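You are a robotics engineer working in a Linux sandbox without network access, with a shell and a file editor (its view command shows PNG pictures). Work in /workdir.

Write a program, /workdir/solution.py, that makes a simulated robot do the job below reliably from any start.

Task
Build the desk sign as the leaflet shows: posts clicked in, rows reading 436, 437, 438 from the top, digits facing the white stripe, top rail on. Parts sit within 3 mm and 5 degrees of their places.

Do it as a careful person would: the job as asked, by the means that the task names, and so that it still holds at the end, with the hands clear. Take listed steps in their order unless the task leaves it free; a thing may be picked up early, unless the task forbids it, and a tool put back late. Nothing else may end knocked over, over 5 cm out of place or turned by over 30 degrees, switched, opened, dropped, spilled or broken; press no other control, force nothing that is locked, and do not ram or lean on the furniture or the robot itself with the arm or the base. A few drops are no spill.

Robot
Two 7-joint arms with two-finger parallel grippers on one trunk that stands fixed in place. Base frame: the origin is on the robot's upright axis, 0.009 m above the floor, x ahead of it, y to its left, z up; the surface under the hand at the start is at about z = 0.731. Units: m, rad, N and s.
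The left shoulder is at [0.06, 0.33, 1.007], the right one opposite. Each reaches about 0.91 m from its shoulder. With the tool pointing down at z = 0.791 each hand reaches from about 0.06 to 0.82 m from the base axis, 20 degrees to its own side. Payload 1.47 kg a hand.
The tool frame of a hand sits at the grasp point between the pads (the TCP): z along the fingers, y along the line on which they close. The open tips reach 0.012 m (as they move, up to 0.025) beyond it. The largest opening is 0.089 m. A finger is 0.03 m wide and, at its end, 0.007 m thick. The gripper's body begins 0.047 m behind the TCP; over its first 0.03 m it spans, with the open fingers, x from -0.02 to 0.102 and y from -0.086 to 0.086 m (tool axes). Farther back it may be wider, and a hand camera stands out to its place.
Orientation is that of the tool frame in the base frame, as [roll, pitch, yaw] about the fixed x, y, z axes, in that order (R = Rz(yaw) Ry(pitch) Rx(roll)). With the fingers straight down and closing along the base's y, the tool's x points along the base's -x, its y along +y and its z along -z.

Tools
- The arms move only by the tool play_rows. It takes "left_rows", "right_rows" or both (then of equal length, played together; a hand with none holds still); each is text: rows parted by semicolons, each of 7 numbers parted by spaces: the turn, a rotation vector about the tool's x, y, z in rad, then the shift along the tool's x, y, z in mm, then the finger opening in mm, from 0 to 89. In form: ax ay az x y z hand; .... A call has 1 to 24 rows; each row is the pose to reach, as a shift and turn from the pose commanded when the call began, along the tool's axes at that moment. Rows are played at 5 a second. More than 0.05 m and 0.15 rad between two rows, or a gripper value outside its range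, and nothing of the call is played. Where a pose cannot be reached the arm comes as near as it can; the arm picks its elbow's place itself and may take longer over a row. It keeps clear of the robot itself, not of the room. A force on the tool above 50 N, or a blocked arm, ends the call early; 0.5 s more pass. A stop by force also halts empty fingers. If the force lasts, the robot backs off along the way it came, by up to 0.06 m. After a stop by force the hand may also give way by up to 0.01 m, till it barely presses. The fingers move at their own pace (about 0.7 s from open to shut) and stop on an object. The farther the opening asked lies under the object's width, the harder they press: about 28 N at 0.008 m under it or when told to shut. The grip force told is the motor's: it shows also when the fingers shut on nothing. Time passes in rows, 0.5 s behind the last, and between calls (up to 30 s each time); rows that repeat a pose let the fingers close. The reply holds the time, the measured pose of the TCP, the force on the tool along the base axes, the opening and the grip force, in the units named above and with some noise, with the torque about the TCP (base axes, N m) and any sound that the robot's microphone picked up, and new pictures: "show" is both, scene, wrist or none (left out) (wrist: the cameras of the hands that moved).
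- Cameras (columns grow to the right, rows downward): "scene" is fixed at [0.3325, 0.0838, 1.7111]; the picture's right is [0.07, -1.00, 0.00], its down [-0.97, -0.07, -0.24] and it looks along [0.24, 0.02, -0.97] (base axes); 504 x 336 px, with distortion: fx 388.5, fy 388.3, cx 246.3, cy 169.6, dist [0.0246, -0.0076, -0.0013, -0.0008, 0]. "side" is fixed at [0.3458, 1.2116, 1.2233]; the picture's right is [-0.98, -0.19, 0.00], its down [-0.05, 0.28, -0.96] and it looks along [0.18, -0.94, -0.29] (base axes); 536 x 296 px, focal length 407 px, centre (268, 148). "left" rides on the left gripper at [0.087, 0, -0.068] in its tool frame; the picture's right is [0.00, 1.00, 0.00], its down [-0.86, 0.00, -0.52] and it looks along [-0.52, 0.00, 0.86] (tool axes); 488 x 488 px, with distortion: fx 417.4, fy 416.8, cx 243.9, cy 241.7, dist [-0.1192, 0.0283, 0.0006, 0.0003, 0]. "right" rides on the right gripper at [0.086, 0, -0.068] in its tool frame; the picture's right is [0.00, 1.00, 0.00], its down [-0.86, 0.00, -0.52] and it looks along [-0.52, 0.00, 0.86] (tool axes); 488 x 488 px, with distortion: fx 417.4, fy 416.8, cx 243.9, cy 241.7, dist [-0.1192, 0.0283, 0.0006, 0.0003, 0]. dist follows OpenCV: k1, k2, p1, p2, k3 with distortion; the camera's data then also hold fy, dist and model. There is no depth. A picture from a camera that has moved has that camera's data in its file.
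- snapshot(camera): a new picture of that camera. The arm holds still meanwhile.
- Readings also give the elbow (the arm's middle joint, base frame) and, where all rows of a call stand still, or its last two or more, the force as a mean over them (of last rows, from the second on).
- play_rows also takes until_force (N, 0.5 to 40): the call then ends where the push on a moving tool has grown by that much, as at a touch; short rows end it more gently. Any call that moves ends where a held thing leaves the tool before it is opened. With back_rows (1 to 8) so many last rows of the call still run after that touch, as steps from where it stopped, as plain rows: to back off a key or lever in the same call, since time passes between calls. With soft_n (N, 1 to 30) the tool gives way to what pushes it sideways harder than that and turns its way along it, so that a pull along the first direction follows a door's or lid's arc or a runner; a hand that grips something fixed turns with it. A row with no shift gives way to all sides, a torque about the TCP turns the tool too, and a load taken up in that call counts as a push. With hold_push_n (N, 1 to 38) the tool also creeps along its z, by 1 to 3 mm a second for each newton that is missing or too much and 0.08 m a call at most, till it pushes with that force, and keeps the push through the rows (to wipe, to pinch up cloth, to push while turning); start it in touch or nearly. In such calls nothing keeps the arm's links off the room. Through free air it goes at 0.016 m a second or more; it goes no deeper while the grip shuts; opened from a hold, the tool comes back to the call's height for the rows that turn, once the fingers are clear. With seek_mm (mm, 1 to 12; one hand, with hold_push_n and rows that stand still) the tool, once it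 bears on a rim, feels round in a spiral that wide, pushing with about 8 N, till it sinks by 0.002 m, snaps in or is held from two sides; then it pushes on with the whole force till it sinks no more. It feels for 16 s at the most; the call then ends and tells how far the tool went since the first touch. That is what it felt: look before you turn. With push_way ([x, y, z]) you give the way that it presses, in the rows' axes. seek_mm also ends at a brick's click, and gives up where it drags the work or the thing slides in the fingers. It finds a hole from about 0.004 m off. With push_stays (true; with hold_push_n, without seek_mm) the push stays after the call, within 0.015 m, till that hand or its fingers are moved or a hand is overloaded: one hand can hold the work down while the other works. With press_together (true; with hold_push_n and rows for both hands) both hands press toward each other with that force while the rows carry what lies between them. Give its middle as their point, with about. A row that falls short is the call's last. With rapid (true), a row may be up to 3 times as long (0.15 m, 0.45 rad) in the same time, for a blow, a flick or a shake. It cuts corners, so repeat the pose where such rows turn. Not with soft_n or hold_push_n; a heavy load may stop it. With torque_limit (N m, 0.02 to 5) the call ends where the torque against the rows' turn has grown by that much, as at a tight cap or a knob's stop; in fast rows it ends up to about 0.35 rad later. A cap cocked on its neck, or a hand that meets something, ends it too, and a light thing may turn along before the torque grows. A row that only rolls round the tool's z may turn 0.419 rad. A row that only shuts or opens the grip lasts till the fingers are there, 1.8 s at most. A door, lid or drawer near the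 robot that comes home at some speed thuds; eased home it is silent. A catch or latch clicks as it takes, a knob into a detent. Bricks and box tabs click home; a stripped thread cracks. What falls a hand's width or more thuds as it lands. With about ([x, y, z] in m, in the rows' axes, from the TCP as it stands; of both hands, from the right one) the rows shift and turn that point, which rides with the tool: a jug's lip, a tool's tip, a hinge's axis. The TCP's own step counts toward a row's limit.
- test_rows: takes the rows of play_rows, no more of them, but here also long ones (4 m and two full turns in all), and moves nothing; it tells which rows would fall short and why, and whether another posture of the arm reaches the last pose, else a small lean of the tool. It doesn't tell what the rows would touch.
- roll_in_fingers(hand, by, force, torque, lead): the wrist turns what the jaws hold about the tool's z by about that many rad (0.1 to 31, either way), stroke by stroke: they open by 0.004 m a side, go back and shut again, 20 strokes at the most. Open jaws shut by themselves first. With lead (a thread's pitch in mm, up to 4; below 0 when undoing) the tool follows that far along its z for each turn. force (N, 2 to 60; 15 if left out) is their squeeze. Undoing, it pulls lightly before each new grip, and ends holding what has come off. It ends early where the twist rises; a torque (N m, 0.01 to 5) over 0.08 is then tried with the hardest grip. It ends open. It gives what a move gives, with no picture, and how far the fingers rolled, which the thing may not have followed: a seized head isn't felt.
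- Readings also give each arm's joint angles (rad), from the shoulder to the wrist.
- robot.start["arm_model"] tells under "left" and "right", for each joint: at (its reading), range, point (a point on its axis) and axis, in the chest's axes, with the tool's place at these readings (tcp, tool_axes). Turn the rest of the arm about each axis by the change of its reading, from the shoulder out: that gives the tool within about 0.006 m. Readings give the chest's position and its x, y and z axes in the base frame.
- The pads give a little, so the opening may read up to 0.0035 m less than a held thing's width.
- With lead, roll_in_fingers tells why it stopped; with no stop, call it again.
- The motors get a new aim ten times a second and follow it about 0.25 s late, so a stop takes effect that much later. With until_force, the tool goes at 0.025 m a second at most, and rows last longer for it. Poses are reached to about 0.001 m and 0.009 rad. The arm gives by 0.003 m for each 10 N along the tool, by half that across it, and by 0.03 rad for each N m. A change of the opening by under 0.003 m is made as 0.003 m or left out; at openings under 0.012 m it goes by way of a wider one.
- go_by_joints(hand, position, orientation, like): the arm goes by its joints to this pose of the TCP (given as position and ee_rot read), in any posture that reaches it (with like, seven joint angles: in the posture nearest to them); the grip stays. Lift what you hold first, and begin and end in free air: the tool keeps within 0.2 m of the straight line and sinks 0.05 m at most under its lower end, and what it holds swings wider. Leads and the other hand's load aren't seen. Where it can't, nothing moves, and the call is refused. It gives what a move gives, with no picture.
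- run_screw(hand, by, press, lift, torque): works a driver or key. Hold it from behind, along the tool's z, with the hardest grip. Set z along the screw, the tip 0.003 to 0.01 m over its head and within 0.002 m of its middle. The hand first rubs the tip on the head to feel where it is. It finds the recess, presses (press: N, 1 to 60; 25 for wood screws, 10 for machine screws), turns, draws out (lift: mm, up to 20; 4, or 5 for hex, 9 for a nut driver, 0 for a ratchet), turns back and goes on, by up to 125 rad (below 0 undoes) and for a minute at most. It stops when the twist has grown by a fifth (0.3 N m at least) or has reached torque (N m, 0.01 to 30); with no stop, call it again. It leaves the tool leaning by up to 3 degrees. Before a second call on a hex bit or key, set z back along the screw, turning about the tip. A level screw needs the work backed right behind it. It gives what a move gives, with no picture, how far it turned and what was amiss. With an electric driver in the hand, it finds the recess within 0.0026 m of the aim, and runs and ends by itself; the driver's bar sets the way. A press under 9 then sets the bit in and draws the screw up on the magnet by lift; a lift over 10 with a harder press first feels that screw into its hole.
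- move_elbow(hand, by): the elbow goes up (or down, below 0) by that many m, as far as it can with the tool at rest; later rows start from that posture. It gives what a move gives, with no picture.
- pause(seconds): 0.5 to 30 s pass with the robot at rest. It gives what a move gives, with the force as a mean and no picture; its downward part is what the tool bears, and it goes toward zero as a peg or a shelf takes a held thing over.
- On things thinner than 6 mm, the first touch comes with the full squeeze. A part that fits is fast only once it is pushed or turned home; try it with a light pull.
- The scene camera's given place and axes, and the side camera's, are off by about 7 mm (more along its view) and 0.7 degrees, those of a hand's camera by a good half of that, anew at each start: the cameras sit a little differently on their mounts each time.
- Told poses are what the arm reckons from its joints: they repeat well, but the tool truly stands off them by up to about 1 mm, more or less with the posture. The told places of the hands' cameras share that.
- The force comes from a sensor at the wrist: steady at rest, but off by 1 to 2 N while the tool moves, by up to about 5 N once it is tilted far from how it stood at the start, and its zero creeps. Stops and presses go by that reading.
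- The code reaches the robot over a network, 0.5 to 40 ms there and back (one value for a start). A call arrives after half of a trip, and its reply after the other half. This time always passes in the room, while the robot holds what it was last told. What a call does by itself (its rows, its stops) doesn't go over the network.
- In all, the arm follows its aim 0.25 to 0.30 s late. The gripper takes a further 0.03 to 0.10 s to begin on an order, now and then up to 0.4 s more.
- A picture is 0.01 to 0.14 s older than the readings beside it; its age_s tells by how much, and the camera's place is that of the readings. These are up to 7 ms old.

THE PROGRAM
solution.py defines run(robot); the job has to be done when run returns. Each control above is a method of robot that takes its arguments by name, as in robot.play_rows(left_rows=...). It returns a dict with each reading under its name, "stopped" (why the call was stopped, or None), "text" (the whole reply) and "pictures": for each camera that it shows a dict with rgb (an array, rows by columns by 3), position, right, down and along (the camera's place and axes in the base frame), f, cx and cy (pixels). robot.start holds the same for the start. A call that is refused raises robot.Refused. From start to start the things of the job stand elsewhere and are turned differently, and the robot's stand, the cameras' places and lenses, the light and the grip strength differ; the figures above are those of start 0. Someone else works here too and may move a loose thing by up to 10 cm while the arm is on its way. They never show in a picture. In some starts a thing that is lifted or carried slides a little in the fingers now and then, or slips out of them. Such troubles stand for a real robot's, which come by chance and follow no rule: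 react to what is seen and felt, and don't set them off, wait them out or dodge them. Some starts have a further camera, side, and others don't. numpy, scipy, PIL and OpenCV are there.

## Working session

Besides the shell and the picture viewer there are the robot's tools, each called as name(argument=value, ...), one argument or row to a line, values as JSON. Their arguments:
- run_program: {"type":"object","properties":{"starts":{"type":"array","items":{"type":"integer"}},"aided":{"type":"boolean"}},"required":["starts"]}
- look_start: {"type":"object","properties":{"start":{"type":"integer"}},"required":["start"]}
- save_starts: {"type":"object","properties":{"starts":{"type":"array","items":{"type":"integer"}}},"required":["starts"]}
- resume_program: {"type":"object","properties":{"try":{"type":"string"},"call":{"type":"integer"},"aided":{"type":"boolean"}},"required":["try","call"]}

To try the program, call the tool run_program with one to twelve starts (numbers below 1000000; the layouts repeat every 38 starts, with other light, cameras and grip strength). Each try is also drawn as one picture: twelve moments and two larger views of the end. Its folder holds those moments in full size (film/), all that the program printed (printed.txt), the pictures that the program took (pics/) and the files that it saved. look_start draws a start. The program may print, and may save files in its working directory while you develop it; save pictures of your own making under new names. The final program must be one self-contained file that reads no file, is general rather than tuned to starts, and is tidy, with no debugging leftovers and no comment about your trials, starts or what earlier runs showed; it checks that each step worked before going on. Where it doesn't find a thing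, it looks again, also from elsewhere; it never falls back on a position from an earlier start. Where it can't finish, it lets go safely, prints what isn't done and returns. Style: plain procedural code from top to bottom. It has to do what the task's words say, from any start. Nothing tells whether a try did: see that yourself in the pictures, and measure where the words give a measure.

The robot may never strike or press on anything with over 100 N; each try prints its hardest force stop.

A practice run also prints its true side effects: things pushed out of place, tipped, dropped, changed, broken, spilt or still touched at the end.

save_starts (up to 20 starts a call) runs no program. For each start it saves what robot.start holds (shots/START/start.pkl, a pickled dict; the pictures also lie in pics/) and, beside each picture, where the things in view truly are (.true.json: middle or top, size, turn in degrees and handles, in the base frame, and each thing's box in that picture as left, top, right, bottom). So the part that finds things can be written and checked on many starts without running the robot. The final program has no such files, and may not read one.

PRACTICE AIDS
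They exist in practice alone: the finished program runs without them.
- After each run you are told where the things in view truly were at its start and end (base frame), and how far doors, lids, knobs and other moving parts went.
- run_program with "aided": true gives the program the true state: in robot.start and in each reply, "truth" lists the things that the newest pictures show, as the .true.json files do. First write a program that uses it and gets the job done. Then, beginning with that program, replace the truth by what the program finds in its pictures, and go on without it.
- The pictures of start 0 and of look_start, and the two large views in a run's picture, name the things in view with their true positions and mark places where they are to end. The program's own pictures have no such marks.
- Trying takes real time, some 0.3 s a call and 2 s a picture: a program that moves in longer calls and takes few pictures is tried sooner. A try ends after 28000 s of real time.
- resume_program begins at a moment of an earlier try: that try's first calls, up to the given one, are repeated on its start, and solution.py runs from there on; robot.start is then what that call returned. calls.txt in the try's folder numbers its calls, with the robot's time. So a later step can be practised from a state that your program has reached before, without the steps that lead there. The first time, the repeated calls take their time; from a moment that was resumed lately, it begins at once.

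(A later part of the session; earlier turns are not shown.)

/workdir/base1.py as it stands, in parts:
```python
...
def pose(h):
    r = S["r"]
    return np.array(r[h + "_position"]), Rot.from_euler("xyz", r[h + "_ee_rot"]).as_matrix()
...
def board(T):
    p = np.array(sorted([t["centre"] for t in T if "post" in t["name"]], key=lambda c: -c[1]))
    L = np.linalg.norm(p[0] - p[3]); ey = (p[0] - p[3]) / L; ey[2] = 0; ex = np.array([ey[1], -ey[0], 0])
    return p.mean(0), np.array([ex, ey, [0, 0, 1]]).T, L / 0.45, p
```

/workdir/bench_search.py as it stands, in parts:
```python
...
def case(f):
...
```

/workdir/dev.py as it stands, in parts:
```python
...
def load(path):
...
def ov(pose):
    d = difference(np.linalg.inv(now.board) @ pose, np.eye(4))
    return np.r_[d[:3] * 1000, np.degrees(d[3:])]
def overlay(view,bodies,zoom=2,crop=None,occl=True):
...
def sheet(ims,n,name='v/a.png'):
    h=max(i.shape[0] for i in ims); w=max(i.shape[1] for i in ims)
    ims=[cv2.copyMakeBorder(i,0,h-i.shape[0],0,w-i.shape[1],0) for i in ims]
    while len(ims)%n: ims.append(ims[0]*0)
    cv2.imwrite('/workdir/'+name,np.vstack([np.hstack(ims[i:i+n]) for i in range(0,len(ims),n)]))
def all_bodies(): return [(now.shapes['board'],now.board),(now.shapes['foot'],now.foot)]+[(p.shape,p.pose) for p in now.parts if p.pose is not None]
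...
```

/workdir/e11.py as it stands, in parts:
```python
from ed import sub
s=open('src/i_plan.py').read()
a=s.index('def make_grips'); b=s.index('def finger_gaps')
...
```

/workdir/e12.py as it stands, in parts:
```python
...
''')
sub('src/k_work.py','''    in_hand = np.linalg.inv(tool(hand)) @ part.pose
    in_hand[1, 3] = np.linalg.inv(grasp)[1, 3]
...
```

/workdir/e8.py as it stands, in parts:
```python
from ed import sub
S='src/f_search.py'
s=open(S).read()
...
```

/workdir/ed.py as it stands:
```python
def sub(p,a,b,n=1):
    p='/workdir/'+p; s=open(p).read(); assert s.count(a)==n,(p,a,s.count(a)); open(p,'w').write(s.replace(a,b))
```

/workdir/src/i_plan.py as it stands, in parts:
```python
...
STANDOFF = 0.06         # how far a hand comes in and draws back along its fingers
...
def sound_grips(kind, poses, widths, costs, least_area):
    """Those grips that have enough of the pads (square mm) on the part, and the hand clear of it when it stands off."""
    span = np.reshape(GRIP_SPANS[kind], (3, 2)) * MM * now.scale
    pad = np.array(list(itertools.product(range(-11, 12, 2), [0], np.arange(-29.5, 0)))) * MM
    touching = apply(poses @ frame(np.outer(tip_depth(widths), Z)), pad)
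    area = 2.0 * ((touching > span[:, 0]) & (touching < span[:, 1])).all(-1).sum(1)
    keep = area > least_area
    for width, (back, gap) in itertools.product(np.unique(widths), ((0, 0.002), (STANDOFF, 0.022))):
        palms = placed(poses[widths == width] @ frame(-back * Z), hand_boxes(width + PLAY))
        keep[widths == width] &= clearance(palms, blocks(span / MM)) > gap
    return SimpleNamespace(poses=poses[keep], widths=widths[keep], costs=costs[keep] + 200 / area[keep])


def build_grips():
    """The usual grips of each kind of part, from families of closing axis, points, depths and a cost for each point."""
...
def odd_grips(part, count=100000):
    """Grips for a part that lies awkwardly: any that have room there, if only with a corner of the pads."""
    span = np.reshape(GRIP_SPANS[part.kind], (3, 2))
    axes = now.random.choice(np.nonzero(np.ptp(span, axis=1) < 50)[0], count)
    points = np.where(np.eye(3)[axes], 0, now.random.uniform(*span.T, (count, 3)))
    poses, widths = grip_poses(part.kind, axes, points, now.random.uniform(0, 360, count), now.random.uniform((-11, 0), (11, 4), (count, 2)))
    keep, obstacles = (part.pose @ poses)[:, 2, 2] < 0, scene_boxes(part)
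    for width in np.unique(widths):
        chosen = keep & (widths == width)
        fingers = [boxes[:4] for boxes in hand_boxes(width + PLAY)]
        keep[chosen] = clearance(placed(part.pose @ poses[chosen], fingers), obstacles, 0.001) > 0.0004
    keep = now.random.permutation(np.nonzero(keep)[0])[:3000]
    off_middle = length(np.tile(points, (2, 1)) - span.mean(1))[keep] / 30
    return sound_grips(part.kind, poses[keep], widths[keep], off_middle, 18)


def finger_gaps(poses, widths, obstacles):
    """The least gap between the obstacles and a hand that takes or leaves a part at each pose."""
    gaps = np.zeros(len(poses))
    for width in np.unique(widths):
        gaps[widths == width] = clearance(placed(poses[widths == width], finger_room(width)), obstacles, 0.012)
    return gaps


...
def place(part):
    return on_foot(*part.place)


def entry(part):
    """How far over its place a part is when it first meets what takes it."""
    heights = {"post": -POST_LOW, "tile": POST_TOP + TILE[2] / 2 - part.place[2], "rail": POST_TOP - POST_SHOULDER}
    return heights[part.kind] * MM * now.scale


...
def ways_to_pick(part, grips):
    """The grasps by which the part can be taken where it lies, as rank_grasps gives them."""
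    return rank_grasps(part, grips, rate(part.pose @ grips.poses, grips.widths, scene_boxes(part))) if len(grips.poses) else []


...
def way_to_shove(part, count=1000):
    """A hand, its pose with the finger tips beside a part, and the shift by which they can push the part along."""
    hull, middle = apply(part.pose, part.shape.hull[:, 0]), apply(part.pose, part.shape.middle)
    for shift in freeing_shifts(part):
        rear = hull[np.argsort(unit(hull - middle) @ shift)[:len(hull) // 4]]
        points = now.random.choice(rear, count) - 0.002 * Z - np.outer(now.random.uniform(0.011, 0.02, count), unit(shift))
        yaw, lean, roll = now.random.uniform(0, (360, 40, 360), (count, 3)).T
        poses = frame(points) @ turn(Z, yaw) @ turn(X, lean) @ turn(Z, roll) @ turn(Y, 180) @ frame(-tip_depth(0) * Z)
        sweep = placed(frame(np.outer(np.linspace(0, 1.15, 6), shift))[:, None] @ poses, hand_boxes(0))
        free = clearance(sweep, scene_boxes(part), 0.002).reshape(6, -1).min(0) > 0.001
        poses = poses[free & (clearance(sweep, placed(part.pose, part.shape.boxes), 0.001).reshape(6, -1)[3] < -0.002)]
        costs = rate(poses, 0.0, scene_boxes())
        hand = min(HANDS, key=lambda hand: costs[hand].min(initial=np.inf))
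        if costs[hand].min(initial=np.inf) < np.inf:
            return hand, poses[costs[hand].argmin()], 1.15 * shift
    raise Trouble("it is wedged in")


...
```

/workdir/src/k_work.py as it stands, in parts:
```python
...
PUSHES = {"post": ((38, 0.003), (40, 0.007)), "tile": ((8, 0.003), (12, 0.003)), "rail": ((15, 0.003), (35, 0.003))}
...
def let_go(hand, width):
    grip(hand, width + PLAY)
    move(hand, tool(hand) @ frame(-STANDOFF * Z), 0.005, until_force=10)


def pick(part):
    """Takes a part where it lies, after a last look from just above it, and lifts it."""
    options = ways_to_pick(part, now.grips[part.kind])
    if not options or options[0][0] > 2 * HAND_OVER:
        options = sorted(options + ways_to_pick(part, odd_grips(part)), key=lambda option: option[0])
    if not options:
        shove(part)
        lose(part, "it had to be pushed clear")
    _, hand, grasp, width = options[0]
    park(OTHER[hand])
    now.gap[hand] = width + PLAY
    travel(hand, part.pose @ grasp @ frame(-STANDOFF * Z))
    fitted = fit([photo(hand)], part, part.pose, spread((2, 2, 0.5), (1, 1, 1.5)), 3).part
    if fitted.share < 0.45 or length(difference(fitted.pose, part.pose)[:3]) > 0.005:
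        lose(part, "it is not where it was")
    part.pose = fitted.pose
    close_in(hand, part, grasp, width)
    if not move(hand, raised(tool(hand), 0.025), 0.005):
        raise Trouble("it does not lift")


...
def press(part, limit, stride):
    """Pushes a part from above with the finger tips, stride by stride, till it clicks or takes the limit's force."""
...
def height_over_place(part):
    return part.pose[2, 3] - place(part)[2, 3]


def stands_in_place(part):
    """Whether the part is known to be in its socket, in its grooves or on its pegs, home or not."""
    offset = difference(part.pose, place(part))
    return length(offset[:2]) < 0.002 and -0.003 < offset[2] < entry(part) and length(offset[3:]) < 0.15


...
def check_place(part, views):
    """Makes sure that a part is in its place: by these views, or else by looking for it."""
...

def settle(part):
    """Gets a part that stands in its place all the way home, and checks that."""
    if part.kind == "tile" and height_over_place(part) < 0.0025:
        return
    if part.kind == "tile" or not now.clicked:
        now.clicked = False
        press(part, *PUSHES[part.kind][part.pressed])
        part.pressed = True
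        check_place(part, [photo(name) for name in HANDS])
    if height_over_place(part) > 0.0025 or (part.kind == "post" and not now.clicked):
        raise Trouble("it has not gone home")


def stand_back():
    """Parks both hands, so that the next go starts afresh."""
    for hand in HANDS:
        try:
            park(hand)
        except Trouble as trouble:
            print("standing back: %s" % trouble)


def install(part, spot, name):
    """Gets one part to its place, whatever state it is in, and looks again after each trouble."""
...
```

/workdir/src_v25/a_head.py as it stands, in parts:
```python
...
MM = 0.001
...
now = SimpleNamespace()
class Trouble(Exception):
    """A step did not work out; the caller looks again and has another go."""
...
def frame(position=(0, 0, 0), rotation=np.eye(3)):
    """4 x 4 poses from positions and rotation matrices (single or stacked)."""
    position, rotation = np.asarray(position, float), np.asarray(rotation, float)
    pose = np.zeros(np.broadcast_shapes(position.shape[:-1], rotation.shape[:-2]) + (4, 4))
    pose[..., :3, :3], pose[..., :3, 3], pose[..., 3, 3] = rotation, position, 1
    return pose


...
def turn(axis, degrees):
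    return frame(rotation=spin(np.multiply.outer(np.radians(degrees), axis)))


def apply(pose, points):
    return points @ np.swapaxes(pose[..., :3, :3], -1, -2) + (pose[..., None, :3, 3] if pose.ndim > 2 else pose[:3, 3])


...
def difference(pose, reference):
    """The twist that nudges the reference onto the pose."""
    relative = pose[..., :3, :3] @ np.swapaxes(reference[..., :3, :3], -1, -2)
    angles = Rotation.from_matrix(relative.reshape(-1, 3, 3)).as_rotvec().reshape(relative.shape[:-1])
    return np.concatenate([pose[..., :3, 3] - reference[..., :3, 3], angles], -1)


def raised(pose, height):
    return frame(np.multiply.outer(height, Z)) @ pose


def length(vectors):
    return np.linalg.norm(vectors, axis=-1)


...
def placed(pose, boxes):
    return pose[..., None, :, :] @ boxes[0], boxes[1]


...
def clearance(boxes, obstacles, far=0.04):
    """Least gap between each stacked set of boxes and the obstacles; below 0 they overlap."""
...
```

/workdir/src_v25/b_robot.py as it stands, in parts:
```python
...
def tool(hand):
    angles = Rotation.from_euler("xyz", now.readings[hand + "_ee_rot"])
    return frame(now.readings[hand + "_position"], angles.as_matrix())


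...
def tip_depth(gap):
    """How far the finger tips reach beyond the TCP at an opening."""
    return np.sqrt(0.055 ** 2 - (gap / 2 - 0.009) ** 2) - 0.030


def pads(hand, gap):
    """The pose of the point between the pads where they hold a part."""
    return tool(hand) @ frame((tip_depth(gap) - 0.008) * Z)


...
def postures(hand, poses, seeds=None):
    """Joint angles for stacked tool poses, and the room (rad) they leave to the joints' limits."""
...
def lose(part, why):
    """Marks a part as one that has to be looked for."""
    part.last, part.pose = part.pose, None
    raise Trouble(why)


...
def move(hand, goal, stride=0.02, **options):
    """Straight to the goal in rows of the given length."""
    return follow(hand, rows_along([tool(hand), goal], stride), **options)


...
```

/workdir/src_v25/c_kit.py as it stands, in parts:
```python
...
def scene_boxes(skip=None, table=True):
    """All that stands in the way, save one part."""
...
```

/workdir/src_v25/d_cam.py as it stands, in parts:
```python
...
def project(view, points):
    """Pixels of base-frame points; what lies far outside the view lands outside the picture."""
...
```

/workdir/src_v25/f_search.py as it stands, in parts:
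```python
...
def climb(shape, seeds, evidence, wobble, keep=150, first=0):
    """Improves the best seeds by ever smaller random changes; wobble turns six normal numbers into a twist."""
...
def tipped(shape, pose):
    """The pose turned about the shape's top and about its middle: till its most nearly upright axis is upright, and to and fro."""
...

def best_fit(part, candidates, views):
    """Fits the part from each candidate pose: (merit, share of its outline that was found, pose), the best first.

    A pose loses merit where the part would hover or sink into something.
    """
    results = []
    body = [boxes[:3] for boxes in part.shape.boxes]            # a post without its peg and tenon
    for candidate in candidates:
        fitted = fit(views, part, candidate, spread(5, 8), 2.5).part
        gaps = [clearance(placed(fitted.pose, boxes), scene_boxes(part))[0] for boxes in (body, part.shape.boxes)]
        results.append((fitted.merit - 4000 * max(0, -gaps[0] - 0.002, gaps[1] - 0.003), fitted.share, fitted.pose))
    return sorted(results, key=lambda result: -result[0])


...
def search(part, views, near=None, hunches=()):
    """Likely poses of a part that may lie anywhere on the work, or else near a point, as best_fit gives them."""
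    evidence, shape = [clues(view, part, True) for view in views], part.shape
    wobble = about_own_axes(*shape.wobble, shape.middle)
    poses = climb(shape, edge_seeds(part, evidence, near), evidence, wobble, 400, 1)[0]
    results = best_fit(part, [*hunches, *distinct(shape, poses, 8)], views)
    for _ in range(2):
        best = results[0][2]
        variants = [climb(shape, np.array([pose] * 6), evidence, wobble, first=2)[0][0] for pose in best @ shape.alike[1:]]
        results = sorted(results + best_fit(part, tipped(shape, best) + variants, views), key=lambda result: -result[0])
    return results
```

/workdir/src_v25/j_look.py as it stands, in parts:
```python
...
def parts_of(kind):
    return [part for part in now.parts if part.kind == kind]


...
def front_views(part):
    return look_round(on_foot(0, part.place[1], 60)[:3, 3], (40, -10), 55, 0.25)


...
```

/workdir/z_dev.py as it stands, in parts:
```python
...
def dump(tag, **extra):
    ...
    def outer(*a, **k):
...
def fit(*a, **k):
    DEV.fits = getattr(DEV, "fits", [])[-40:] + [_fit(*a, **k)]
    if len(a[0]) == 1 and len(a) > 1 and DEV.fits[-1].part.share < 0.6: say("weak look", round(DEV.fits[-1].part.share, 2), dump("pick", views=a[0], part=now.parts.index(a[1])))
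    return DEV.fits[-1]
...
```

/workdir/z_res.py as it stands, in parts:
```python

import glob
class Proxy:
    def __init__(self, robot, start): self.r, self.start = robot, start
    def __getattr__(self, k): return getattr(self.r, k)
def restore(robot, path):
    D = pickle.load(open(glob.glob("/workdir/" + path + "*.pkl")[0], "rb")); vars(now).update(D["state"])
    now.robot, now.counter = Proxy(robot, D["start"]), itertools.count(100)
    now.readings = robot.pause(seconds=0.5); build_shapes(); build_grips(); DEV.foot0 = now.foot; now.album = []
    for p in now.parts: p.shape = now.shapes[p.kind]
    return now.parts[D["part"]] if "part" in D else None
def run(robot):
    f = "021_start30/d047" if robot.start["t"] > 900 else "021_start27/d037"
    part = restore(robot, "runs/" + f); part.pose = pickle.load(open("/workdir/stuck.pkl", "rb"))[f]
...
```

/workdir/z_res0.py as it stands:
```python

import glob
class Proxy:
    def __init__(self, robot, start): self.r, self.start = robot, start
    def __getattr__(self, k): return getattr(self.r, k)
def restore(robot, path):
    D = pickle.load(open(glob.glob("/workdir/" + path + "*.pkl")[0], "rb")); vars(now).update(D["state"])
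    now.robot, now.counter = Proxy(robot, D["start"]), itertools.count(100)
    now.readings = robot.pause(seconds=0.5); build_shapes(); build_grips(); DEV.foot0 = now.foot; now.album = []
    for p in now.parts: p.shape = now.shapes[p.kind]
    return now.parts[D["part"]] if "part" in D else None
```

```bash
cd /workdir && cat t22.py; cat t20.py; cat bench_search.py
```

```text
exec(open('dev.py').read())
ims=[]; P={}
for f in sys.argv[1:]:
    D,V,part=load('runs/'+f); now.album=[]
    r=search(part,V,D['near'],D['hunches']); part.pose=r[0][2]; P[f]=part.pose
    for v in V:
        c=project(v,apply(part.pose,part.shape.middle)).clip(130,358).astype(int)
        ims+=[cv2.resize(overlay(v,all_bodies(),2,(c[0]-130,c[1]-130,c[0]+130,c[1]+130)),(440,440),interpolation=cv2.INTER_AREA)]
sheet(ims,3); pickle.dump(P,open('stuck.pkl','wb'))
exec(open('dev.py').read())
ims=[]
for f in sys.argv[1:]:
    D,V,part=load('runs/'+f)
    if 'seen' in glob.glob('runs/'+f+'*')[0]: part.pose=None; r=fit(V,start=2); adopt(r); print(r.foot.share)
    ims+=[overlay(v,all_bodies(),2) for v in V]
sheet([cv2.resize(i,(700,700),interpolation=cv2.INTER_AREA) for i in ims],2)
exec(open('dev.py').read())
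import os
exec(os.environ.get('PATCH',''))
def word(part): return part.kind if part.kind!='tile' else dict(zip("2345678","two three four five six seven eight".split()))[part.digit]+' tile'
def true_centre(D,part):
    known=[apply(p.pose,p.shape.middle) for p in now.parts if p.pose is not None and p is not part]
    T=[t for t in D['truth'].values() if word(part) in t['name'] and min(length(np.array(known)-t['centre']))>0.008]
    return T[0] if T else None
POSES=pickle.load(open('poses.pkl','rb')) if os.path.exists('poses.pkl') else {}
def case(f):
    run=os.path.dirname(f); D,V,_=load(run+'/d001'); now.album=[]
    if 'remember' in globals() and 'd002' not in f:
        rail=[p for p in pickle.load(open(glob.glob(run+'/d004*')[0],'rb'))['state']['parts'] if p.kind=='rail']
        now.parts+=rail; remember(V)
    A=now.album; D,V,part=load(f[:-4]); now.album=A
    for g,(k,pose) in POSES.items():
        if os.path.dirname(g)==run and g<f: now.parts[k].pose=pose
    return D,V,part,(D['T'][0] if 'T' in D else true_centre(D,part))
EXTRA=dict(far='016_start0/d030 016_start8/d039 017_start0/d004 017_start0/d034 017_start11/d034 017_start3/d004 017_start3/d005 017_start5/d009 017_start5/d010 017_start5/d011',
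 near='016_start0/d031 016_start8/d040 017_start0/d005 017_start0/d006 017_start0/d035 017_start11/d035 017_start11/d003 017_start11/d053')
if __name__=='__main__':
  kinds=sys.argv[1].split(','); mode=sys.argv[2]; ok=n=0; ims=[]; t0=time.time(); line_=[]
  files=sorted(glob.glob('runs/020*/d*_drop.pkl'))+['runs/%s_search.pkl'%x for x in EXTRA[mode].split()] if mode!='first' else sorted(glob.glob('runs/0[12][067]*/d002_search.pkl'))[-26:]
  for f in files:
        if len(sys.argv)>3 and not any(x in f for x in sys.argv[3].split(',')): continue
        if pickle.load(open(f,'rb'))['state']['parts'][pickle.load(open(f,'rb'))['part']].kind not in kinds: continue
        D,V,part,T=case(f)
        if 'drop' in f: V=V[:2] if mode=='far' else V[2:]
        adopt(fit(V,start=3))
        if mode!='first': check_racks(V)
        r=search(part,V) if mode!='near' else search(part,V,np.array(T['centre'])+np.random.default_rng(n).normal(size=3)*0.005)
        e=[length(apply(p,part.shape.middle)-T['centre'])*1000 for m,s,p in r]
        tilt=np.degrees(np.arccos(abs(r[0][2][2,2]))); tt=min(T['tilt'],180-T['tilt'])
        good=e[0]<(2.5 if mode=='near' else 8) and (mode!='near' or abs(tilt-tt)<5)
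        n+=1; ok+=good
        if good: line_.append('%s %.0f/%.2f'%(part.kind[0],r[0][0],r[0][1]))
        if good and mode=='near' and 'drop' in f and os.environ.get('SAVE'):
            P=pickle.load(open('poses.pkl','rb')) if os.path.exists('poses.pkl') else {}; P[f]=POSES[f]=(D['part'],r[0][2]); pickle.dump(P,open('poses.pkl','wb'))
        if not good:
            print(f[5:-4],part.kind,'err %.1f merit %.0f share %.2f tilt %.0f/%d'%(e[0],r[0][0],r[0][1],tilt,tt),'best err %.1f'%min(e),flush=True)
        if not good or len(sys.argv)>3:
            for v in V[:2]:
                w=110 if mode=='near' and part.kind=='tile' or mode!='near' else 150
                c=project(v,np.array(T['centre'])).clip(w,488-w).astype(int); ims.append(cv2.resize(overlay(v,all_bodies()+[(part.shape,r[0][2])],2,(c[0]-w,c[1]-w,c[0]+w,c[1]+w)),(400,400),interpolation=cv2.INTER_AREA))
  print(' '.join(line_)); print(mode,ok,n,'%.0fs'%((time.time()-t0)/n))
  if ims: sheet(ims[:16],4,'v/%s_%s.png'%(mode,kinds[0]))
```

```bash
cd /workdir && cp stuck.pkl stuck0.pkl && cat > t28.py <<'EOF'
exec(open('dev.py').read())
ims=[]
for f in sys.argv[1:]:
    D,V,part=load('runs/'+f); now.album=[]
    r=search(part,V,D['near'],D['hunches']); part.pose=r[0][2]
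    print([(round(m),round(s,2),ov(p).round()) for m,s,p in r[:6]]); print([ov(p.pose) for p in parts_of('leaflet')])
    for v in V:
        ims+=[cv2.resize(overlay(v,all_bodies(),2),(600,600),interpolation=cv2.INTER_AREA)]
sheet(ims,3)
EOF
python t28.py 027_start32/d014
```

```text
[(42, np.float64(0.6), array([  99., -137.,  -24.,  -79.,   52.,   56.])), (42, np.float64(0.64), array([ 101., -137.,  -26.,  -86.,   32.,   36.])), (35, np.float64(0.6), array([ 96., -30., -26.,  76.,  54., -54.])), (32, np.float64(0.56), array([ 95., -32., -25.,  76.,  54., -53.])), (28, np.float64(0.62), array([  97., -137.,  -25.,  -50.,  -92.,  -89.])), (27, np.float64(0.51), array([  98., -137.,  -24.,  -76.,   58.,   62.]))]
[array([112.41,  -5.16, -29.15,  -0.24,  30.02,   0.93])]
```

View /workdir/v/a.png

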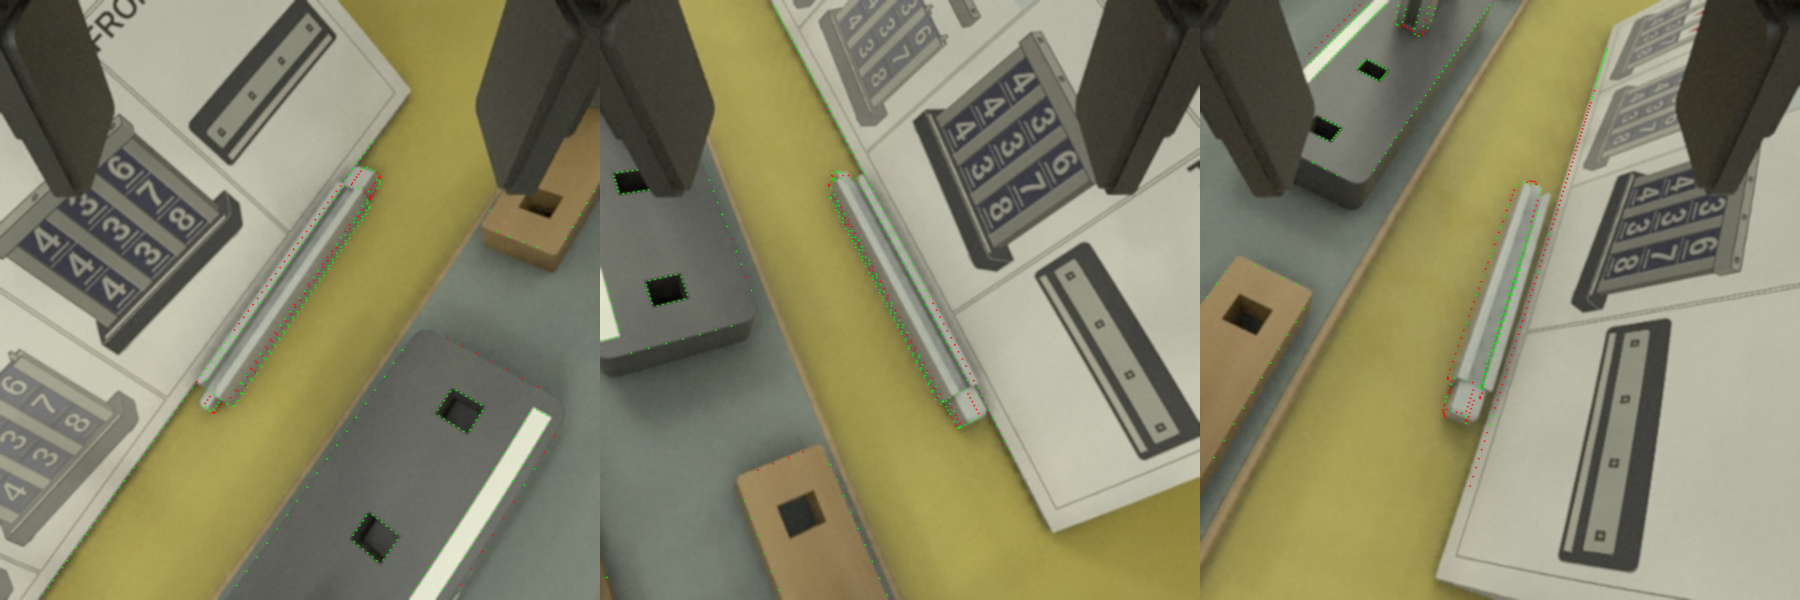

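```bash
cd /workdir && cat > t29.py <<'EOF'
exec(open('dev.py').read())
D,V,part=load('runs/'+sys.argv[1]); now.album=[]
def dv(): return [ (difference(v.pose,v.told@now.mount[v.name])*[1000,1000,1000,57,57,57]).round(1) for v in V]
print(dv(),[v.name for v in V]); ims=[cv2.resize(overlay(v,all_bodies(),2),(600,600),interpolation=cv2.INTER_AREA) for v in V]
for v in V: v.pose=v.told@now.mount[v.name]
ims+=[cv2.resize(overlay(v,all_bodies(),2),(600,600),interpolation=cv2.INTER_AREA) for v in V]
for s in (2,6):
    for v in V: v.pose=v.told@now.mount[v.name]
    r=fit(V,start=s); print(s,r.foot.share,r.board.share,r.foot.merit,r.board.merit,dv())
sheet(ims,3)
EOF
python t29.py 027_start32/d014
```

```text
[array([-0.3,  0.1, -0.5, -0. ,  0.1,  0. ]), array([ 0.1, -0.2, -0.3, -0. ,  0. , -0. ]), array([ 0.2,  0.1,  0.1,  0. , -0. , -0. ])] ['right', 'right', 'right']
2 0.8853313529231467 0.9759937987035635 57.28045476277669 10.22456537882487 [array([-0.3,  0.1, -0.5, -0. ,  0.1,  0. ]), array([ 0.1, -0.2, -0.3, -0. ,  0. , -0. ]), array([ 0.2,  0.1,  0.1,  0. , -0. , -0. ])]
6 0.8853306517794125 0.9760038025525152 57.28037974039714 10.224728775024415 [array([-0.3,  0.1, -0.5, -0. ,  0.1,  0. ]), array([ 0.1, -0.2, -0.3, -0. ,  0. , -0. ]), array([ 0.2,  0.1,  0.1,  0. , -0. , -0. ])]
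```

View /workdir/v/a.png

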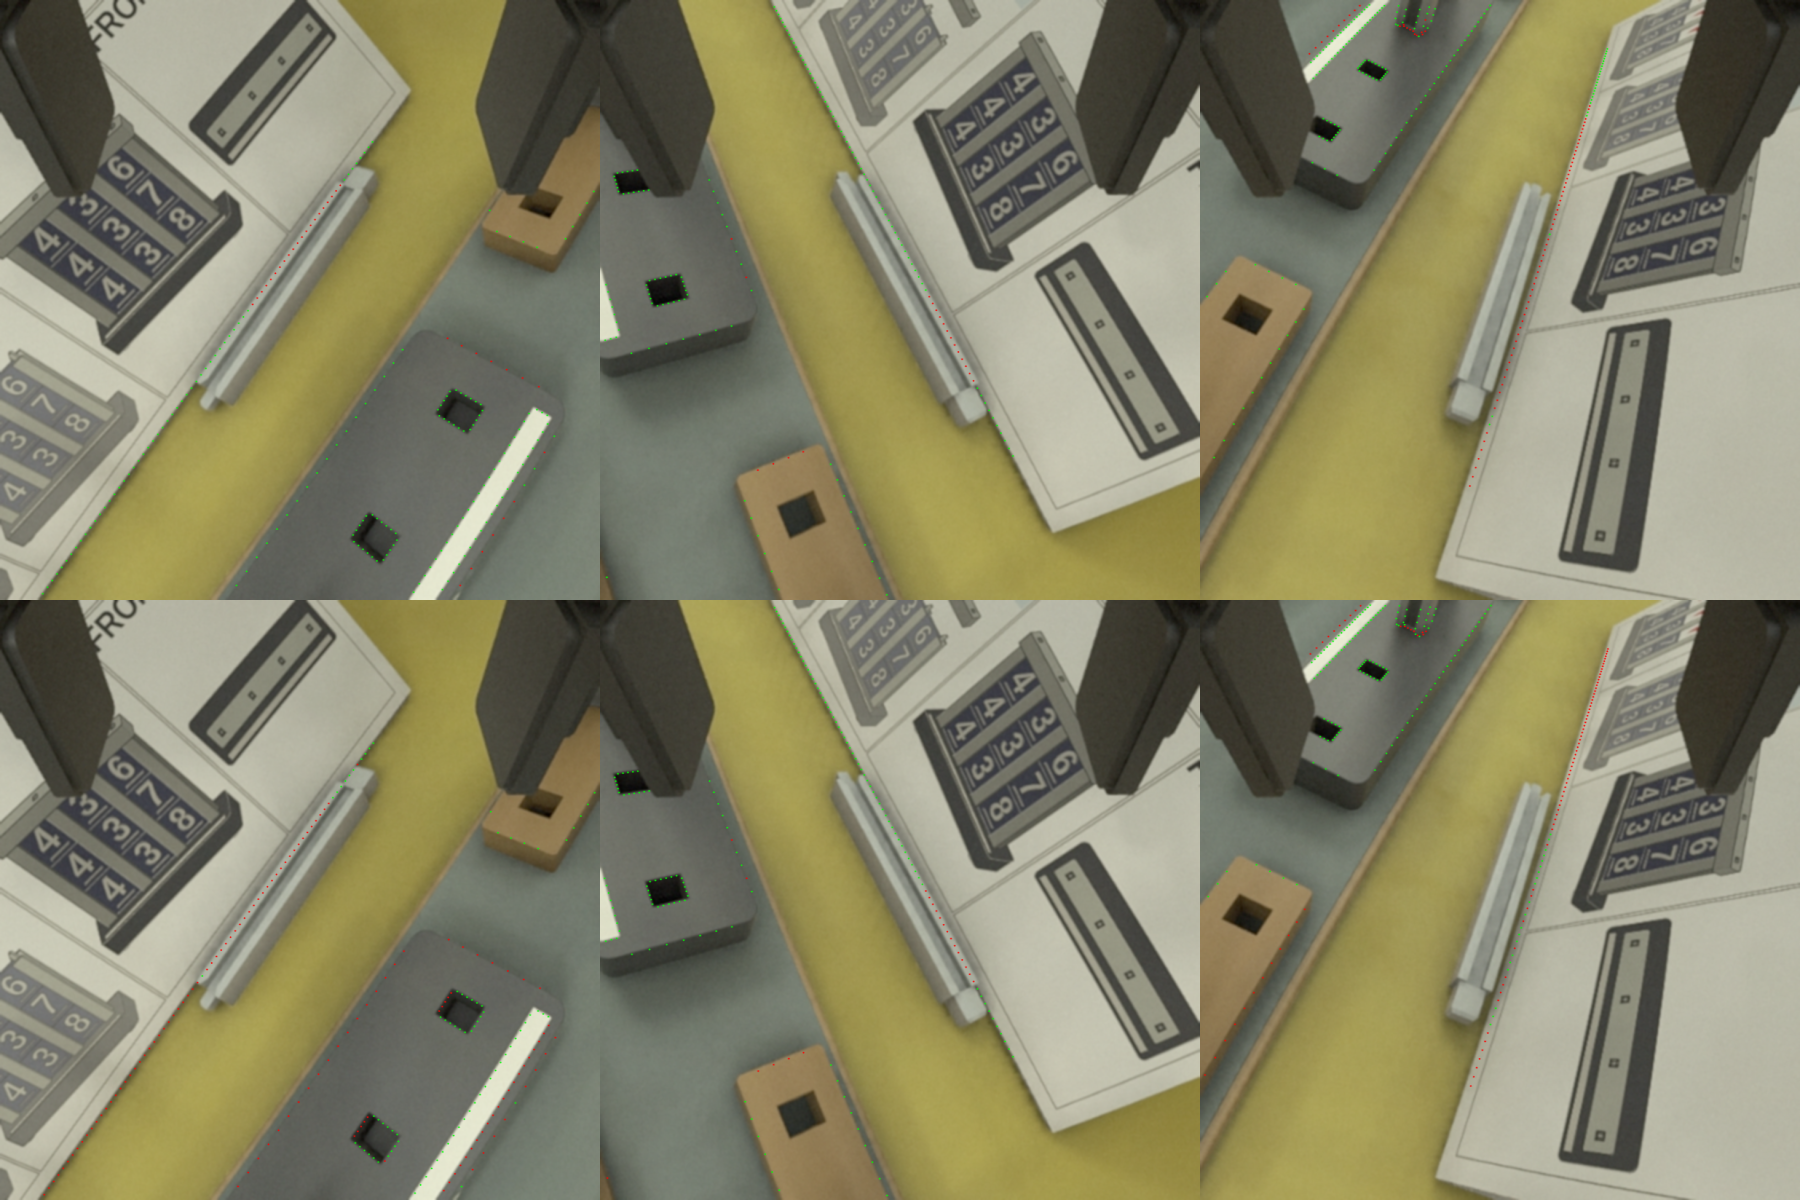

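```bash
cd /workdir && cat > t30.py <<'EOF'
exec(open('bench_search.py').read().split("if __name__")[0])
D,V,part,T=case(glob.glob('runs/'+sys.argv[1]+'*')[0]); print(T)
r=search(part,V,D['near'],D['hunches']); print([(round(m),round(s,2),ov(p).round()) for m,s,p in r[:3]])
best=r[0][2]; best=frame(np.array(T['centre'])-apply(best,part.shape.middle))@best
m=part.shape.middle
C=[best@frame(m)@turn(Z,a)@frame(-m) for a in range(0,180,15)]
R=best_fit(part,C,V)
for m_,s,p in R: print(round(m_),round(s,2),ov(p).round(),(apply(p,part.shape.middle)-T['centre'])*1000,p[2,:3].round(2))
part.pose=R[0][2]
ims=[]
for v in V:
    c=project(v,apply(part.pose,part.shape.middle)).clip(130,358).astype(int)
    ims+=[overlay(v,all_bodies(),2,(c[0]-130,c[1]-130,c[0]+130,c[1]+130))]
sheet(ims,3)
EOF
python t30.py 027_start32/d014
```

```text
{'name': 'grooved post', 'centre': [0.804, -0.089, 0.751], 'size': [0.013, 0.015, 0.134], 'yaw': 95.0, 'tilt': 90, 'foot_top_z': [0.745, 0.758]}
[(22, np.float64(0.62), array([ 104., -137.,  -31.,  -21.,  118.,  119.])), (22, np.float64(0.61), array([ 104., -137.,  -30.,  -86.,   32.,   36.])), (10, np.float64(0.64), array([ 102., -138.,  -31.,  -84.,   41.,   44.]))]
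107 0.87 [ 101. -137.  -24.    3. -126. -126.] [-0.12 -0.01 -0.18] [-0.01  1.   -0.  ]
107 0.87 [ 101. -137.  -24.    3. -126. -126.] [-0.13 -0.01 -0.18] [-0.01  1.   -0.  ]
59 0.69 [ 102. -137.  -25.  -80.  -49.  -46.] [ 0.68 -0.27 -0.83] [ 0.87 -0.49 -0.  ]
55 0.67 [ 101. -137.  -25.  -74.  -62.  -59.] [ 0.78  0.06 -1.45] [ 0.98 -0.2  -0.01]
53 0.61 [ 100. -137.  -22.  -17. -116. -116.] [-1.49 -0.32  1.75] [0.33 0.94 0.  ]
51 0.6 [ 100. -137.  -23.  -19. -115. -114.] [-1.16 -0.2   1.29] [0.37 0.93 0.  ]
47 0.63 [ 101. -137.  -24.  -63.  -76.  -74.] [ 0.15 -0.09 -0.63] [ 0.99  0.15 -0.  ]
40 0.59 [ 102. -137.  -24.  -80.  -47.  -44.] [ 0.59 -0.3  -0.45] [ 0.86 -0.51  0.  ]
36 0.57 [ 100. -137.  -23.  -87.  -27.  -23.] [-0.55 -0.5   1.02] [ 0.53 -0.85 -0.  ]
31 0.56 [ 101. -137.  -24.  -62.  -79.  -76.] [ 0.56  0.18 -0.22] [ 0.98  0.21 -0.01]
28 0.62 [ 101. -137.  -25.  -46.  -95.  -93.] [ 0.16 -0.25 -0.86] [0.81 0.59 0.  ]
26 0.6 [ 101. -137.  -25.  -46.  -95.  -93.] [ 0.1  -0.06 -0.75] [0.81 0.59 0.  ]
```

View /workdir/v/a.png

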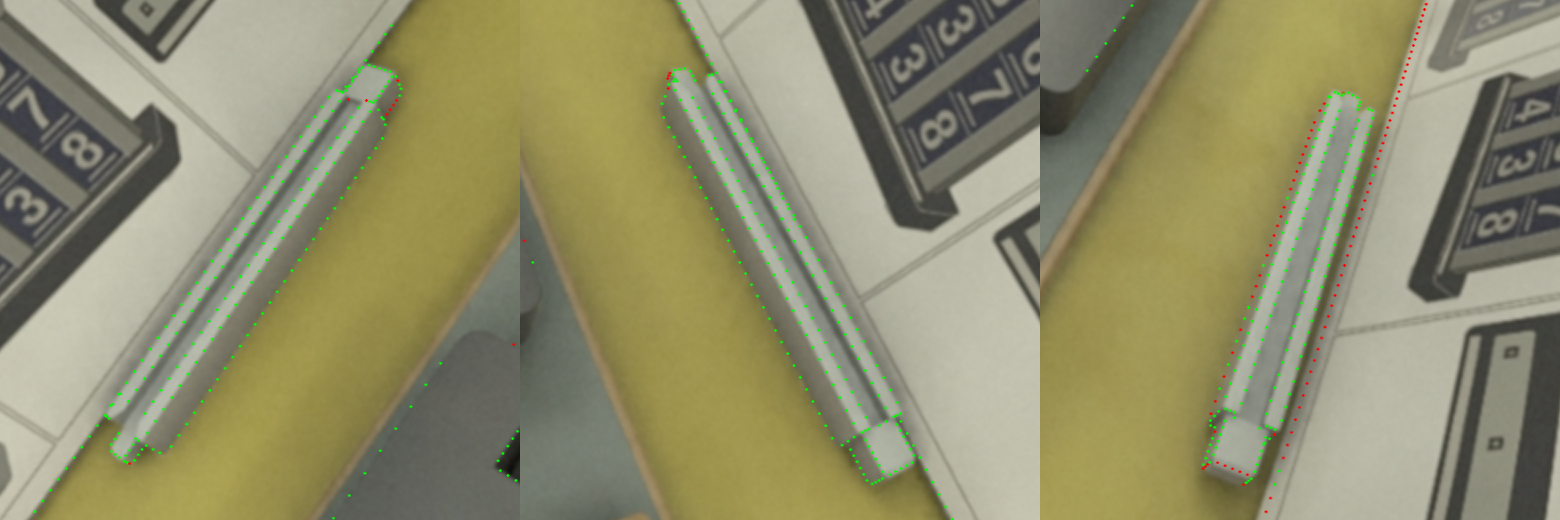

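```bash
cd /workdir && python - <<'EOF'
from ed import sub
sub('src/f_search.py','''def best_fit(part, candidates, views):''','''def body_of(part):
    """A part's boxes; a post's without its peg and tenon."""
    return [boxes[:3] for boxes in part.shape.boxes]


def resting(part, pose):
    """The pose moved up or down till the part just rests on something, if that is near."""
    poses = raised(pose, np.arange(0.015, -0.015, -0.0005))
    touching = clearance(placed(poses, body_of(part)), scene_boxes(part), 0.001) < 0
    return poses[touching.argmax()] if touching.any() else pose


def best_fit(part, candidates, views):''')
sub('src/f_search.py','''    body = [boxes[:3] for boxes in part.shape.boxes]            # a post without its peg and tenon
''','')
sub('src/f_search.py','for boxes in (body, part.shape.boxes)]','for boxes in (body_of(part), part.shape.boxes)]')
sub('src/f_search.py','''    for _ in range(2):
        best = results[0][2]
        variants = [climb(shape, np.array([pose] * 6), evidence, wobble, first=2)[0][0] for pose in best @ shape.alike[1:]]
        results = sorted(results + best_fit(part, tipped(shape, best) + variants, views), key=lambda result: -result[0])
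    return results''','''    for round_ in range(6):
        _, share, best = results[0]
        if round_ >= 2 and (share > 0.8 or near is None):
            break
        variants = tipped(shape, best)
        shifts = frame(now.random.normal(size=(2, len(shape.alike), 3)) * 0.002)
        variants += [resting(part, pose) for pose in np.concatenate(shifts @ variants[-1] @ shape.alike)]
        variants += [climb(shape, np.array([pose] * 6), evidence, wobble, first=2)[0][0] for pose in best @ shape.alike[1:]]
        results = sorted(results + best_fit(part, variants, views), key=lambda result: -result[0])
    return results''')
EOF
cat > t31.py <<'EOF'
exec(open('bench_search.py').read().split("if __name__")[0])
D,V,part,T=case(glob.glob('runs/'+sys.argv[1]+'*')[0]); print(T); t=time.time()
r=search(part,V,D['near'],D['hunches']); print([(round(m),round(s,2),ov(p).round()) for m,s,p in r[:3]],time.time()-t)
build_grips(); part.troubles=0
P=pickle.load(open('stuck0.pkl','rb')); P[sys.argv[1]]=r[0][2]; pickle.dump(P,open('stuck.pkl','wb'))
for dx in (0,-10,-20,-30,-40):
    part.pose=frame([dx*MM,0,0])@r[0][2]
    o=ways_to_pick(part,now.grips['post']); g=odd_grips(part); o2=ways_to_pick(part,g); print(dx,len(o),o[:1] and o[0][0],len(g.poses),len(o2),o2[:1] and o2[0][0])
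part.pose=r[0][2]
h,p,s=way_to_shove(part); print(h,ov(p),s*1000)
for z in (0.76,):
  for tilt in (0,10,20,30,45):
    xs=np.arange(0.6,1.0,0.005); P=frame(np.c_[xs,np.full(len(xs),-0.33),np.full(len(xs),z)])@turn(Y,180-tilt)
    a,room=postures('right',P); print(tilt,xs[room>0.15].max(),xs[room>0.0].max())
EOF
python t31.py 027_start32/d014
```

```text
{'name': 'grooved post', 'centre': [0.804, -0.089, 0.751], 'size': [0.013, 0.015, 0.134], 'yaw': 95.0, 'tilt': 90, 'foot_top_z': [0.745, 0.758]}
[(107, np.float64(0.87), array([ 101., -137.,  -24.,    3., -126., -126.])), (107, np.float64(0.87), array([ 101., -137.,  -24.,    3., -126., -126.])), (107, np.float64(0.87), array([ 101., -137.,  -24.,    3., -126., -126.]))] 13.264109373092651
0 0 [] 2 0 []
-10 0 [] 2533 0 []
-20 0 [] 2532 0 []
-30 0 [] 2500 0 []
-40 0 [] 272 0 []
right [  95.77 -168.77    2.1    41.81  161.62    3.45] [-1.53 68.98  0.02]
0 0.63 0.7800000000000001
10 0.7400000000000001 0.8250000000000002
20 0.8100000000000002 0.8600000000000002
30 0.8650000000000002 0.8900000000000002
45 0.9150000000000003 0.9200000000000003
```

```bash
cd /workdir && cat > t32.py <<'EOF'
exec(open('dev.py').read())
D,V,part=load('runs/027_start32/d014'); print(np.array(now.robot.start['arm_model']['right']['range']).T)
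for tilt in (0,10):
    xs=np.arange(0.55,0.85,0.03); P=frame(np.c_[xs,np.full(len(xs),-0.33),np.full(len(xs),0.77)])@turn(Y,180-tilt)
    a,room=postures('right',P); print(np.c_[xs,a,room])
build_grips(); part.pose=pickle.load(open('stuck.pkl','rb'))['027_start32/d014']; g=now.grips['post']
for dx in (0,-10,-20,-30):
  P=frame([dx*MM,0,0])@part.pose@g.poses; gaps=finger_gaps(P,g.widths,scene_boxes(part)); 
  a,room=postures('right',P); r2=room.copy()
  for away in (P @ frame(-STANDOFF * Z), raised(P, 0.06)): r2=np.minimum(r2,postures('right',away,a)[1])
  k=P[:,2,2]<-0.3
  print(dx,(gaps>0.0004).sum(),gaps.max(),np.sort(room[k])[-5:],np.sort(r2[k])[-5:],np.sort(r2[gaps>0.0004])[-5:])
print(ov(parts_of('leaflet')[0].pose))
EOF
python t32.py
```

```text
[[-3.05 -2.02 -3.05 -0.05 -3.05 -1.66 -3.05]
 [ 3.05  2.06  3.05  3.16  3.05  3.11  3.05]]
[[ 0.55  0.43  0.43 -0.43  2.16  0.31  0.61  2.92  0.13]
 [ 0.58  0.41  0.51 -0.42  2.03  0.33  0.67  2.92  0.14]
 [ 0.61  0.39  0.59 -0.42  1.9   0.34  0.73  2.91  0.14]
 [ 0.64  0.36  0.67 -0.41  1.76  0.36  0.79  2.91  0.14]
 [ 0.67  0.33  0.76 -0.41  1.6   0.37  0.86  2.92  0.14]
 [ 0.7   0.3   0.86 -0.41  1.43  0.38  0.94  2.93  0.12]
 [ 0.73  0.25  0.97 -0.4   1.22  0.39  1.03  2.95  0.1 ]
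 [ 0.76  0.19  1.11 -0.39  0.94  0.39  1.15  2.99  0.07]
 [ 0.79  0.06  1.4  -0.33  0.5   0.33  1.38  3.08 -1.  ]
 [ 0.82  0.06  1.36 -0.25  0.5   0.25  1.47 -3.17 -1.  ]]
[[ 0.55  0.41  0.36 -0.38  2.32  0.37  0.33  2.87  0.18]
 [ 0.58  0.4   0.43 -0.38  2.2   0.39  0.39  2.86  0.2 ]
 [ 0.61  0.39  0.51 -0.38  2.08  0.41  0.44  2.85  0.2 ]
 [ 0.64  0.37  0.59 -0.38  1.95  0.41  0.5   2.86  0.2 ]
 [ 0.67  0.34  0.67 -0.37  1.81  0.42  0.56  2.87  0.19]
 [ 0.7   0.32  0.75 -0.37  1.66  0.42  0.63  2.88  0.17]
 [ 0.73  0.29  0.85 -0.38  1.49  0.42  0.7   2.9   0.16]
 [ 0.76  0.26  0.95 -0.38  1.3   0.42  0.79  2.92  0.13]
 [ 0.79  0.21  1.08 -0.38  1.06  0.42  0.89  2.96  0.1 ]
 [ 0.82  0.13  1.28 -0.37  0.67  0.4   1.06  3.02  0.03]]
0 0 -0.005910367395812067 [-1. -1. -1. -1. -1.] [-1. -1. -1. -1. -1.] []
-10 10 0.0018630248866590565 [-1. -1. -1. -1. -1.] [-1. -1. -1. -1. -1.] [-1. -1. -1. -1. -1.]
-20 10 0.0019498372967531735 [-1. -1. -1. -1. -1.] [-1. -1. -1. -1. -1.] [-1. -1. -1. -1. -1.]
-30 6 0.0019498372967531735 [-1. -1. -1. -1. -1.] [-1. -1. -1. -1. -1.] [-1. -1. -1. -1. -1.]
[112.41  -5.16 -29.15  -0.24  30.02   0.93]
```

```bash
cd /workdir && python - <<'EOF'
from ed import sub
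sub('src/i_plan.py','''    pad = np.array(list(itertools.product(range(-11, 12, 2), [0], np.arange(-29.5, 0)))) * MM
    touching = apply(poses @ frame(np.outer(tip_depth(widths), Z)), pad)
    area = 2.0 * ((touching > span[:, 0]) & (touching < span[:, 1])).all(-1).sum(1)
    keep = area > least_area
    for width, (back, gap) in itertools.product(np.unique(widths), ((0, 0.002), (STANDOFF, 0.022))):''','''    pad = np.array(list(itertools.product(range(-11, 12, 2), [0], np.arange(-29.5, 0)))) * MM
    closing, area = np.abs(poses[:, None, :3, 1]) > 0.7, np.inf
    for side in (0.5, -0.5):
        touching = apply(poses @ frame(np.outer(tip_depth(widths), Z) + np.outer(side * widths, Y)), pad)
        area = np.minimum(area, 2.0 * (closing | (touching > span[:, 0]) & (touching < span[:, 1])).all(-1).sum(1))
    keep = area > least_area
    for width, (back, gap) in itertools.product(np.unique(widths), ((0, 0.002), (STANDOFF, 0.022))):''')
sub('src/i_plan.py','''    """Grips for a part that lies awkwardly: any that have room there, if only with a corner of the pads."""''','''    """Grips for a part that lies awkwardly: any that have room there, if only with a corner of the pads, or askew."""''')
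sub('src/i_plan.py','''    keep, obstacles = (part.pose @ poses)[:, 2, 2] < 0, scene_boxes(part)
''','''    skews = now.random.uniform(-22, 22, 2 * count) * (now.random.random(2 * count) < 0.5) * (widths < 0.03)
    tips = frame(np.outer(tip_depth(widths) - 0.002, Z))
    poses = poses @ tips @ turn(X, skews) @ np.linalg.inv(tips)
    keep, obstacles = (part.pose @ poses)[:, 2, 2] < 0, scene_boxes(part)
''')
sub('src/i_plan.py','''widths[keep], off_middle, 18)''','''widths[keep], off_middle + np.abs(skews[keep]) / 2, 18)''')
EOF
cat > t33.py <<'EOF'
exec(open('dev.py').read())
D,V,part=load('runs/027_start32/d014'); build_grips(); P0=pickle.load(open('stuck.pkl','rb'))['027_start32/d014']; part.troubles=0
for dx in (0,-10,-20,-30):
    part.pose=frame([dx*MM,0,0])@P0; t=time.time()
    g=odd_grips(part); o=ways_to_pick(part,g); print(dx,len(g.poses),len(o),'%.1fs'%(time.time()-t))
    for c,h,gr,w in o[:3]:
        P=part.pose@gr; print('   %.1f'%c,h,(gr@frame(tip_depth(w)*Z))[:3,3]*1000,'skew %.0f'%np.degrees(np.arccos(np.abs(gr[:3,1]).max())),P[:3,2],'gap %.1f'%(1000*finger_gaps(P[None],np.array([w]),scene_boxes(part))[0]))
EOF
python t33.py
```

```text
0 308 44 3.0s
   21.7 right [-0.63  1.02 89.51] skew 18 [ 0.32 -0.02 -0.95] gap 0.7
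   24.0 right [-0.47  0.47 53.19] skew 13 [ 0.23  0.12 -0.97] gap 0.7
   24.3 right [-0.57  0.34 43.02] skew 17 [ 0.29  0.05 -0.96] gap 0.6
-10 2309 46 4.6s
   21.0 right [-0.6   1.82 91.4 ] skew 18 [ 0.31 -0.05 -0.95] gap 1.2
   22.5 right [-0.64  2.4  95.62] skew 19 [ 0.33 -0.07 -0.94] gap 1.1
   22.5 right [-0.42  1.62 43.82] skew 12 [ 0.2   0.19 -0.96] gap 1.2
-20 2309 41 4.8s
   20.5 right [-0.28  0.56 36.8 ] skew 8 [ 0.13  0.21 -0.97] gap 1.0
   20.9 right [-0.29  1.54 60.86] skew 8 [ 0.14  0.17 -0.98] gap 2.5
   20.9 right [-0.27  1.41 20.71] skew 8 [ 0.12  0.28 -0.95] gap 1.0
-30 2314 40 4.7s
   19.3 right [-0.15  2.17 46.68] skew 4 [ 0.06  0.39 -0.92] gap 1.1
   19.3 right [-0.25  1.75 41.46] skew 7 [ 0.12  0.2  -0.97] gap 2.0
   19.4 right [-0.24  0.02 49.07] skew 7 [ 0.11  0.18 -0.98] gap 1.3
```

```bash
cd /workdir && python - <<'EOF'
from ed import sub
s=open('src/k_work.py').read()
a=s.index("def settle(part):"); b=s.index("def stand_back")
s=s[:a]+'''def settle(part):
    """Gets a part that stands in its place all the way home: a post is heard to click, the others are seen to be down."""
    if now.clicked if part.kind == "post" else part.kind == "tile" and height_over_place(part) < 0.0025:
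        return
    now.clicked = False
    press(part, *PUSHES[part.kind][part.pressed])
    part.pressed = True
    if part.kind == "post" and now.clicked:
        return
    check_place(part, front_views(part))
    if part.kind == "post" or height_over_place(part) > 0.0025:
        raise Trouble("it has not gone home")


'''+s[b:]
open('src/k_work.py','w').write(s)
sub('src/k_work.py','''    offset = difference(part.pose, place(part))
    return length(offset[:2]) < 0.002 and -0.003 < offset[2] < entry(part) and length(offset[3:]) < 0.15
''','''    offset = min(difference(part.pose @ part.shape.same[:1 if part.kind == "tile" else None], place(part)), key=length)
    return length(offset[:2]) < 0.002 and -0.008 < offset[2] < entry(part) and length(offset[3:]) < 0.15
''')
sub('src/k_work.py','''    if not move(hand, raised(tool(hand), 0.025), 0.005):
        raise Trouble("it does not lift")
''','''    lying = tool(hand)
    if not move(hand, raised(lying, 0.025), 0.005, until_force=9):
        move(hand, lying)
        now.held = None
        let_go(hand, width)
        lose(part, "it does not lift")
''')
sub('src/i_plan.py','''    raise Trouble("it is wedged in")''','''    lose(part, "it is wedged in")''')
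EOF
cat z_res0.py > z_res.py && cat >> z_res.py <<'EOF'
def run(robot):
    f = "027_start32/d014"
    part = restore(robot, "runs/" + f); part.pose = pickle.load(open("/workdir/stuck.pkl", "rb"))[f]; part.known = False
    install(part, part.place, "post")
EOF
./build.sh z_res.py; grep -h "step" runs/027_start5/log.txt | head -3
```

```text
2001 solution.py
 159.9 c47   step left [-122.7   47.2  122.9] [-0.2  0.3  0.3]
 192.5 c56    step left [ -2.6  24.5 164.3] [ 0.1 -0.6  0. ]
 224.2 c72     step left [ -4.   25.8 151. ] [ 0.1 -0.2  4. ]
```

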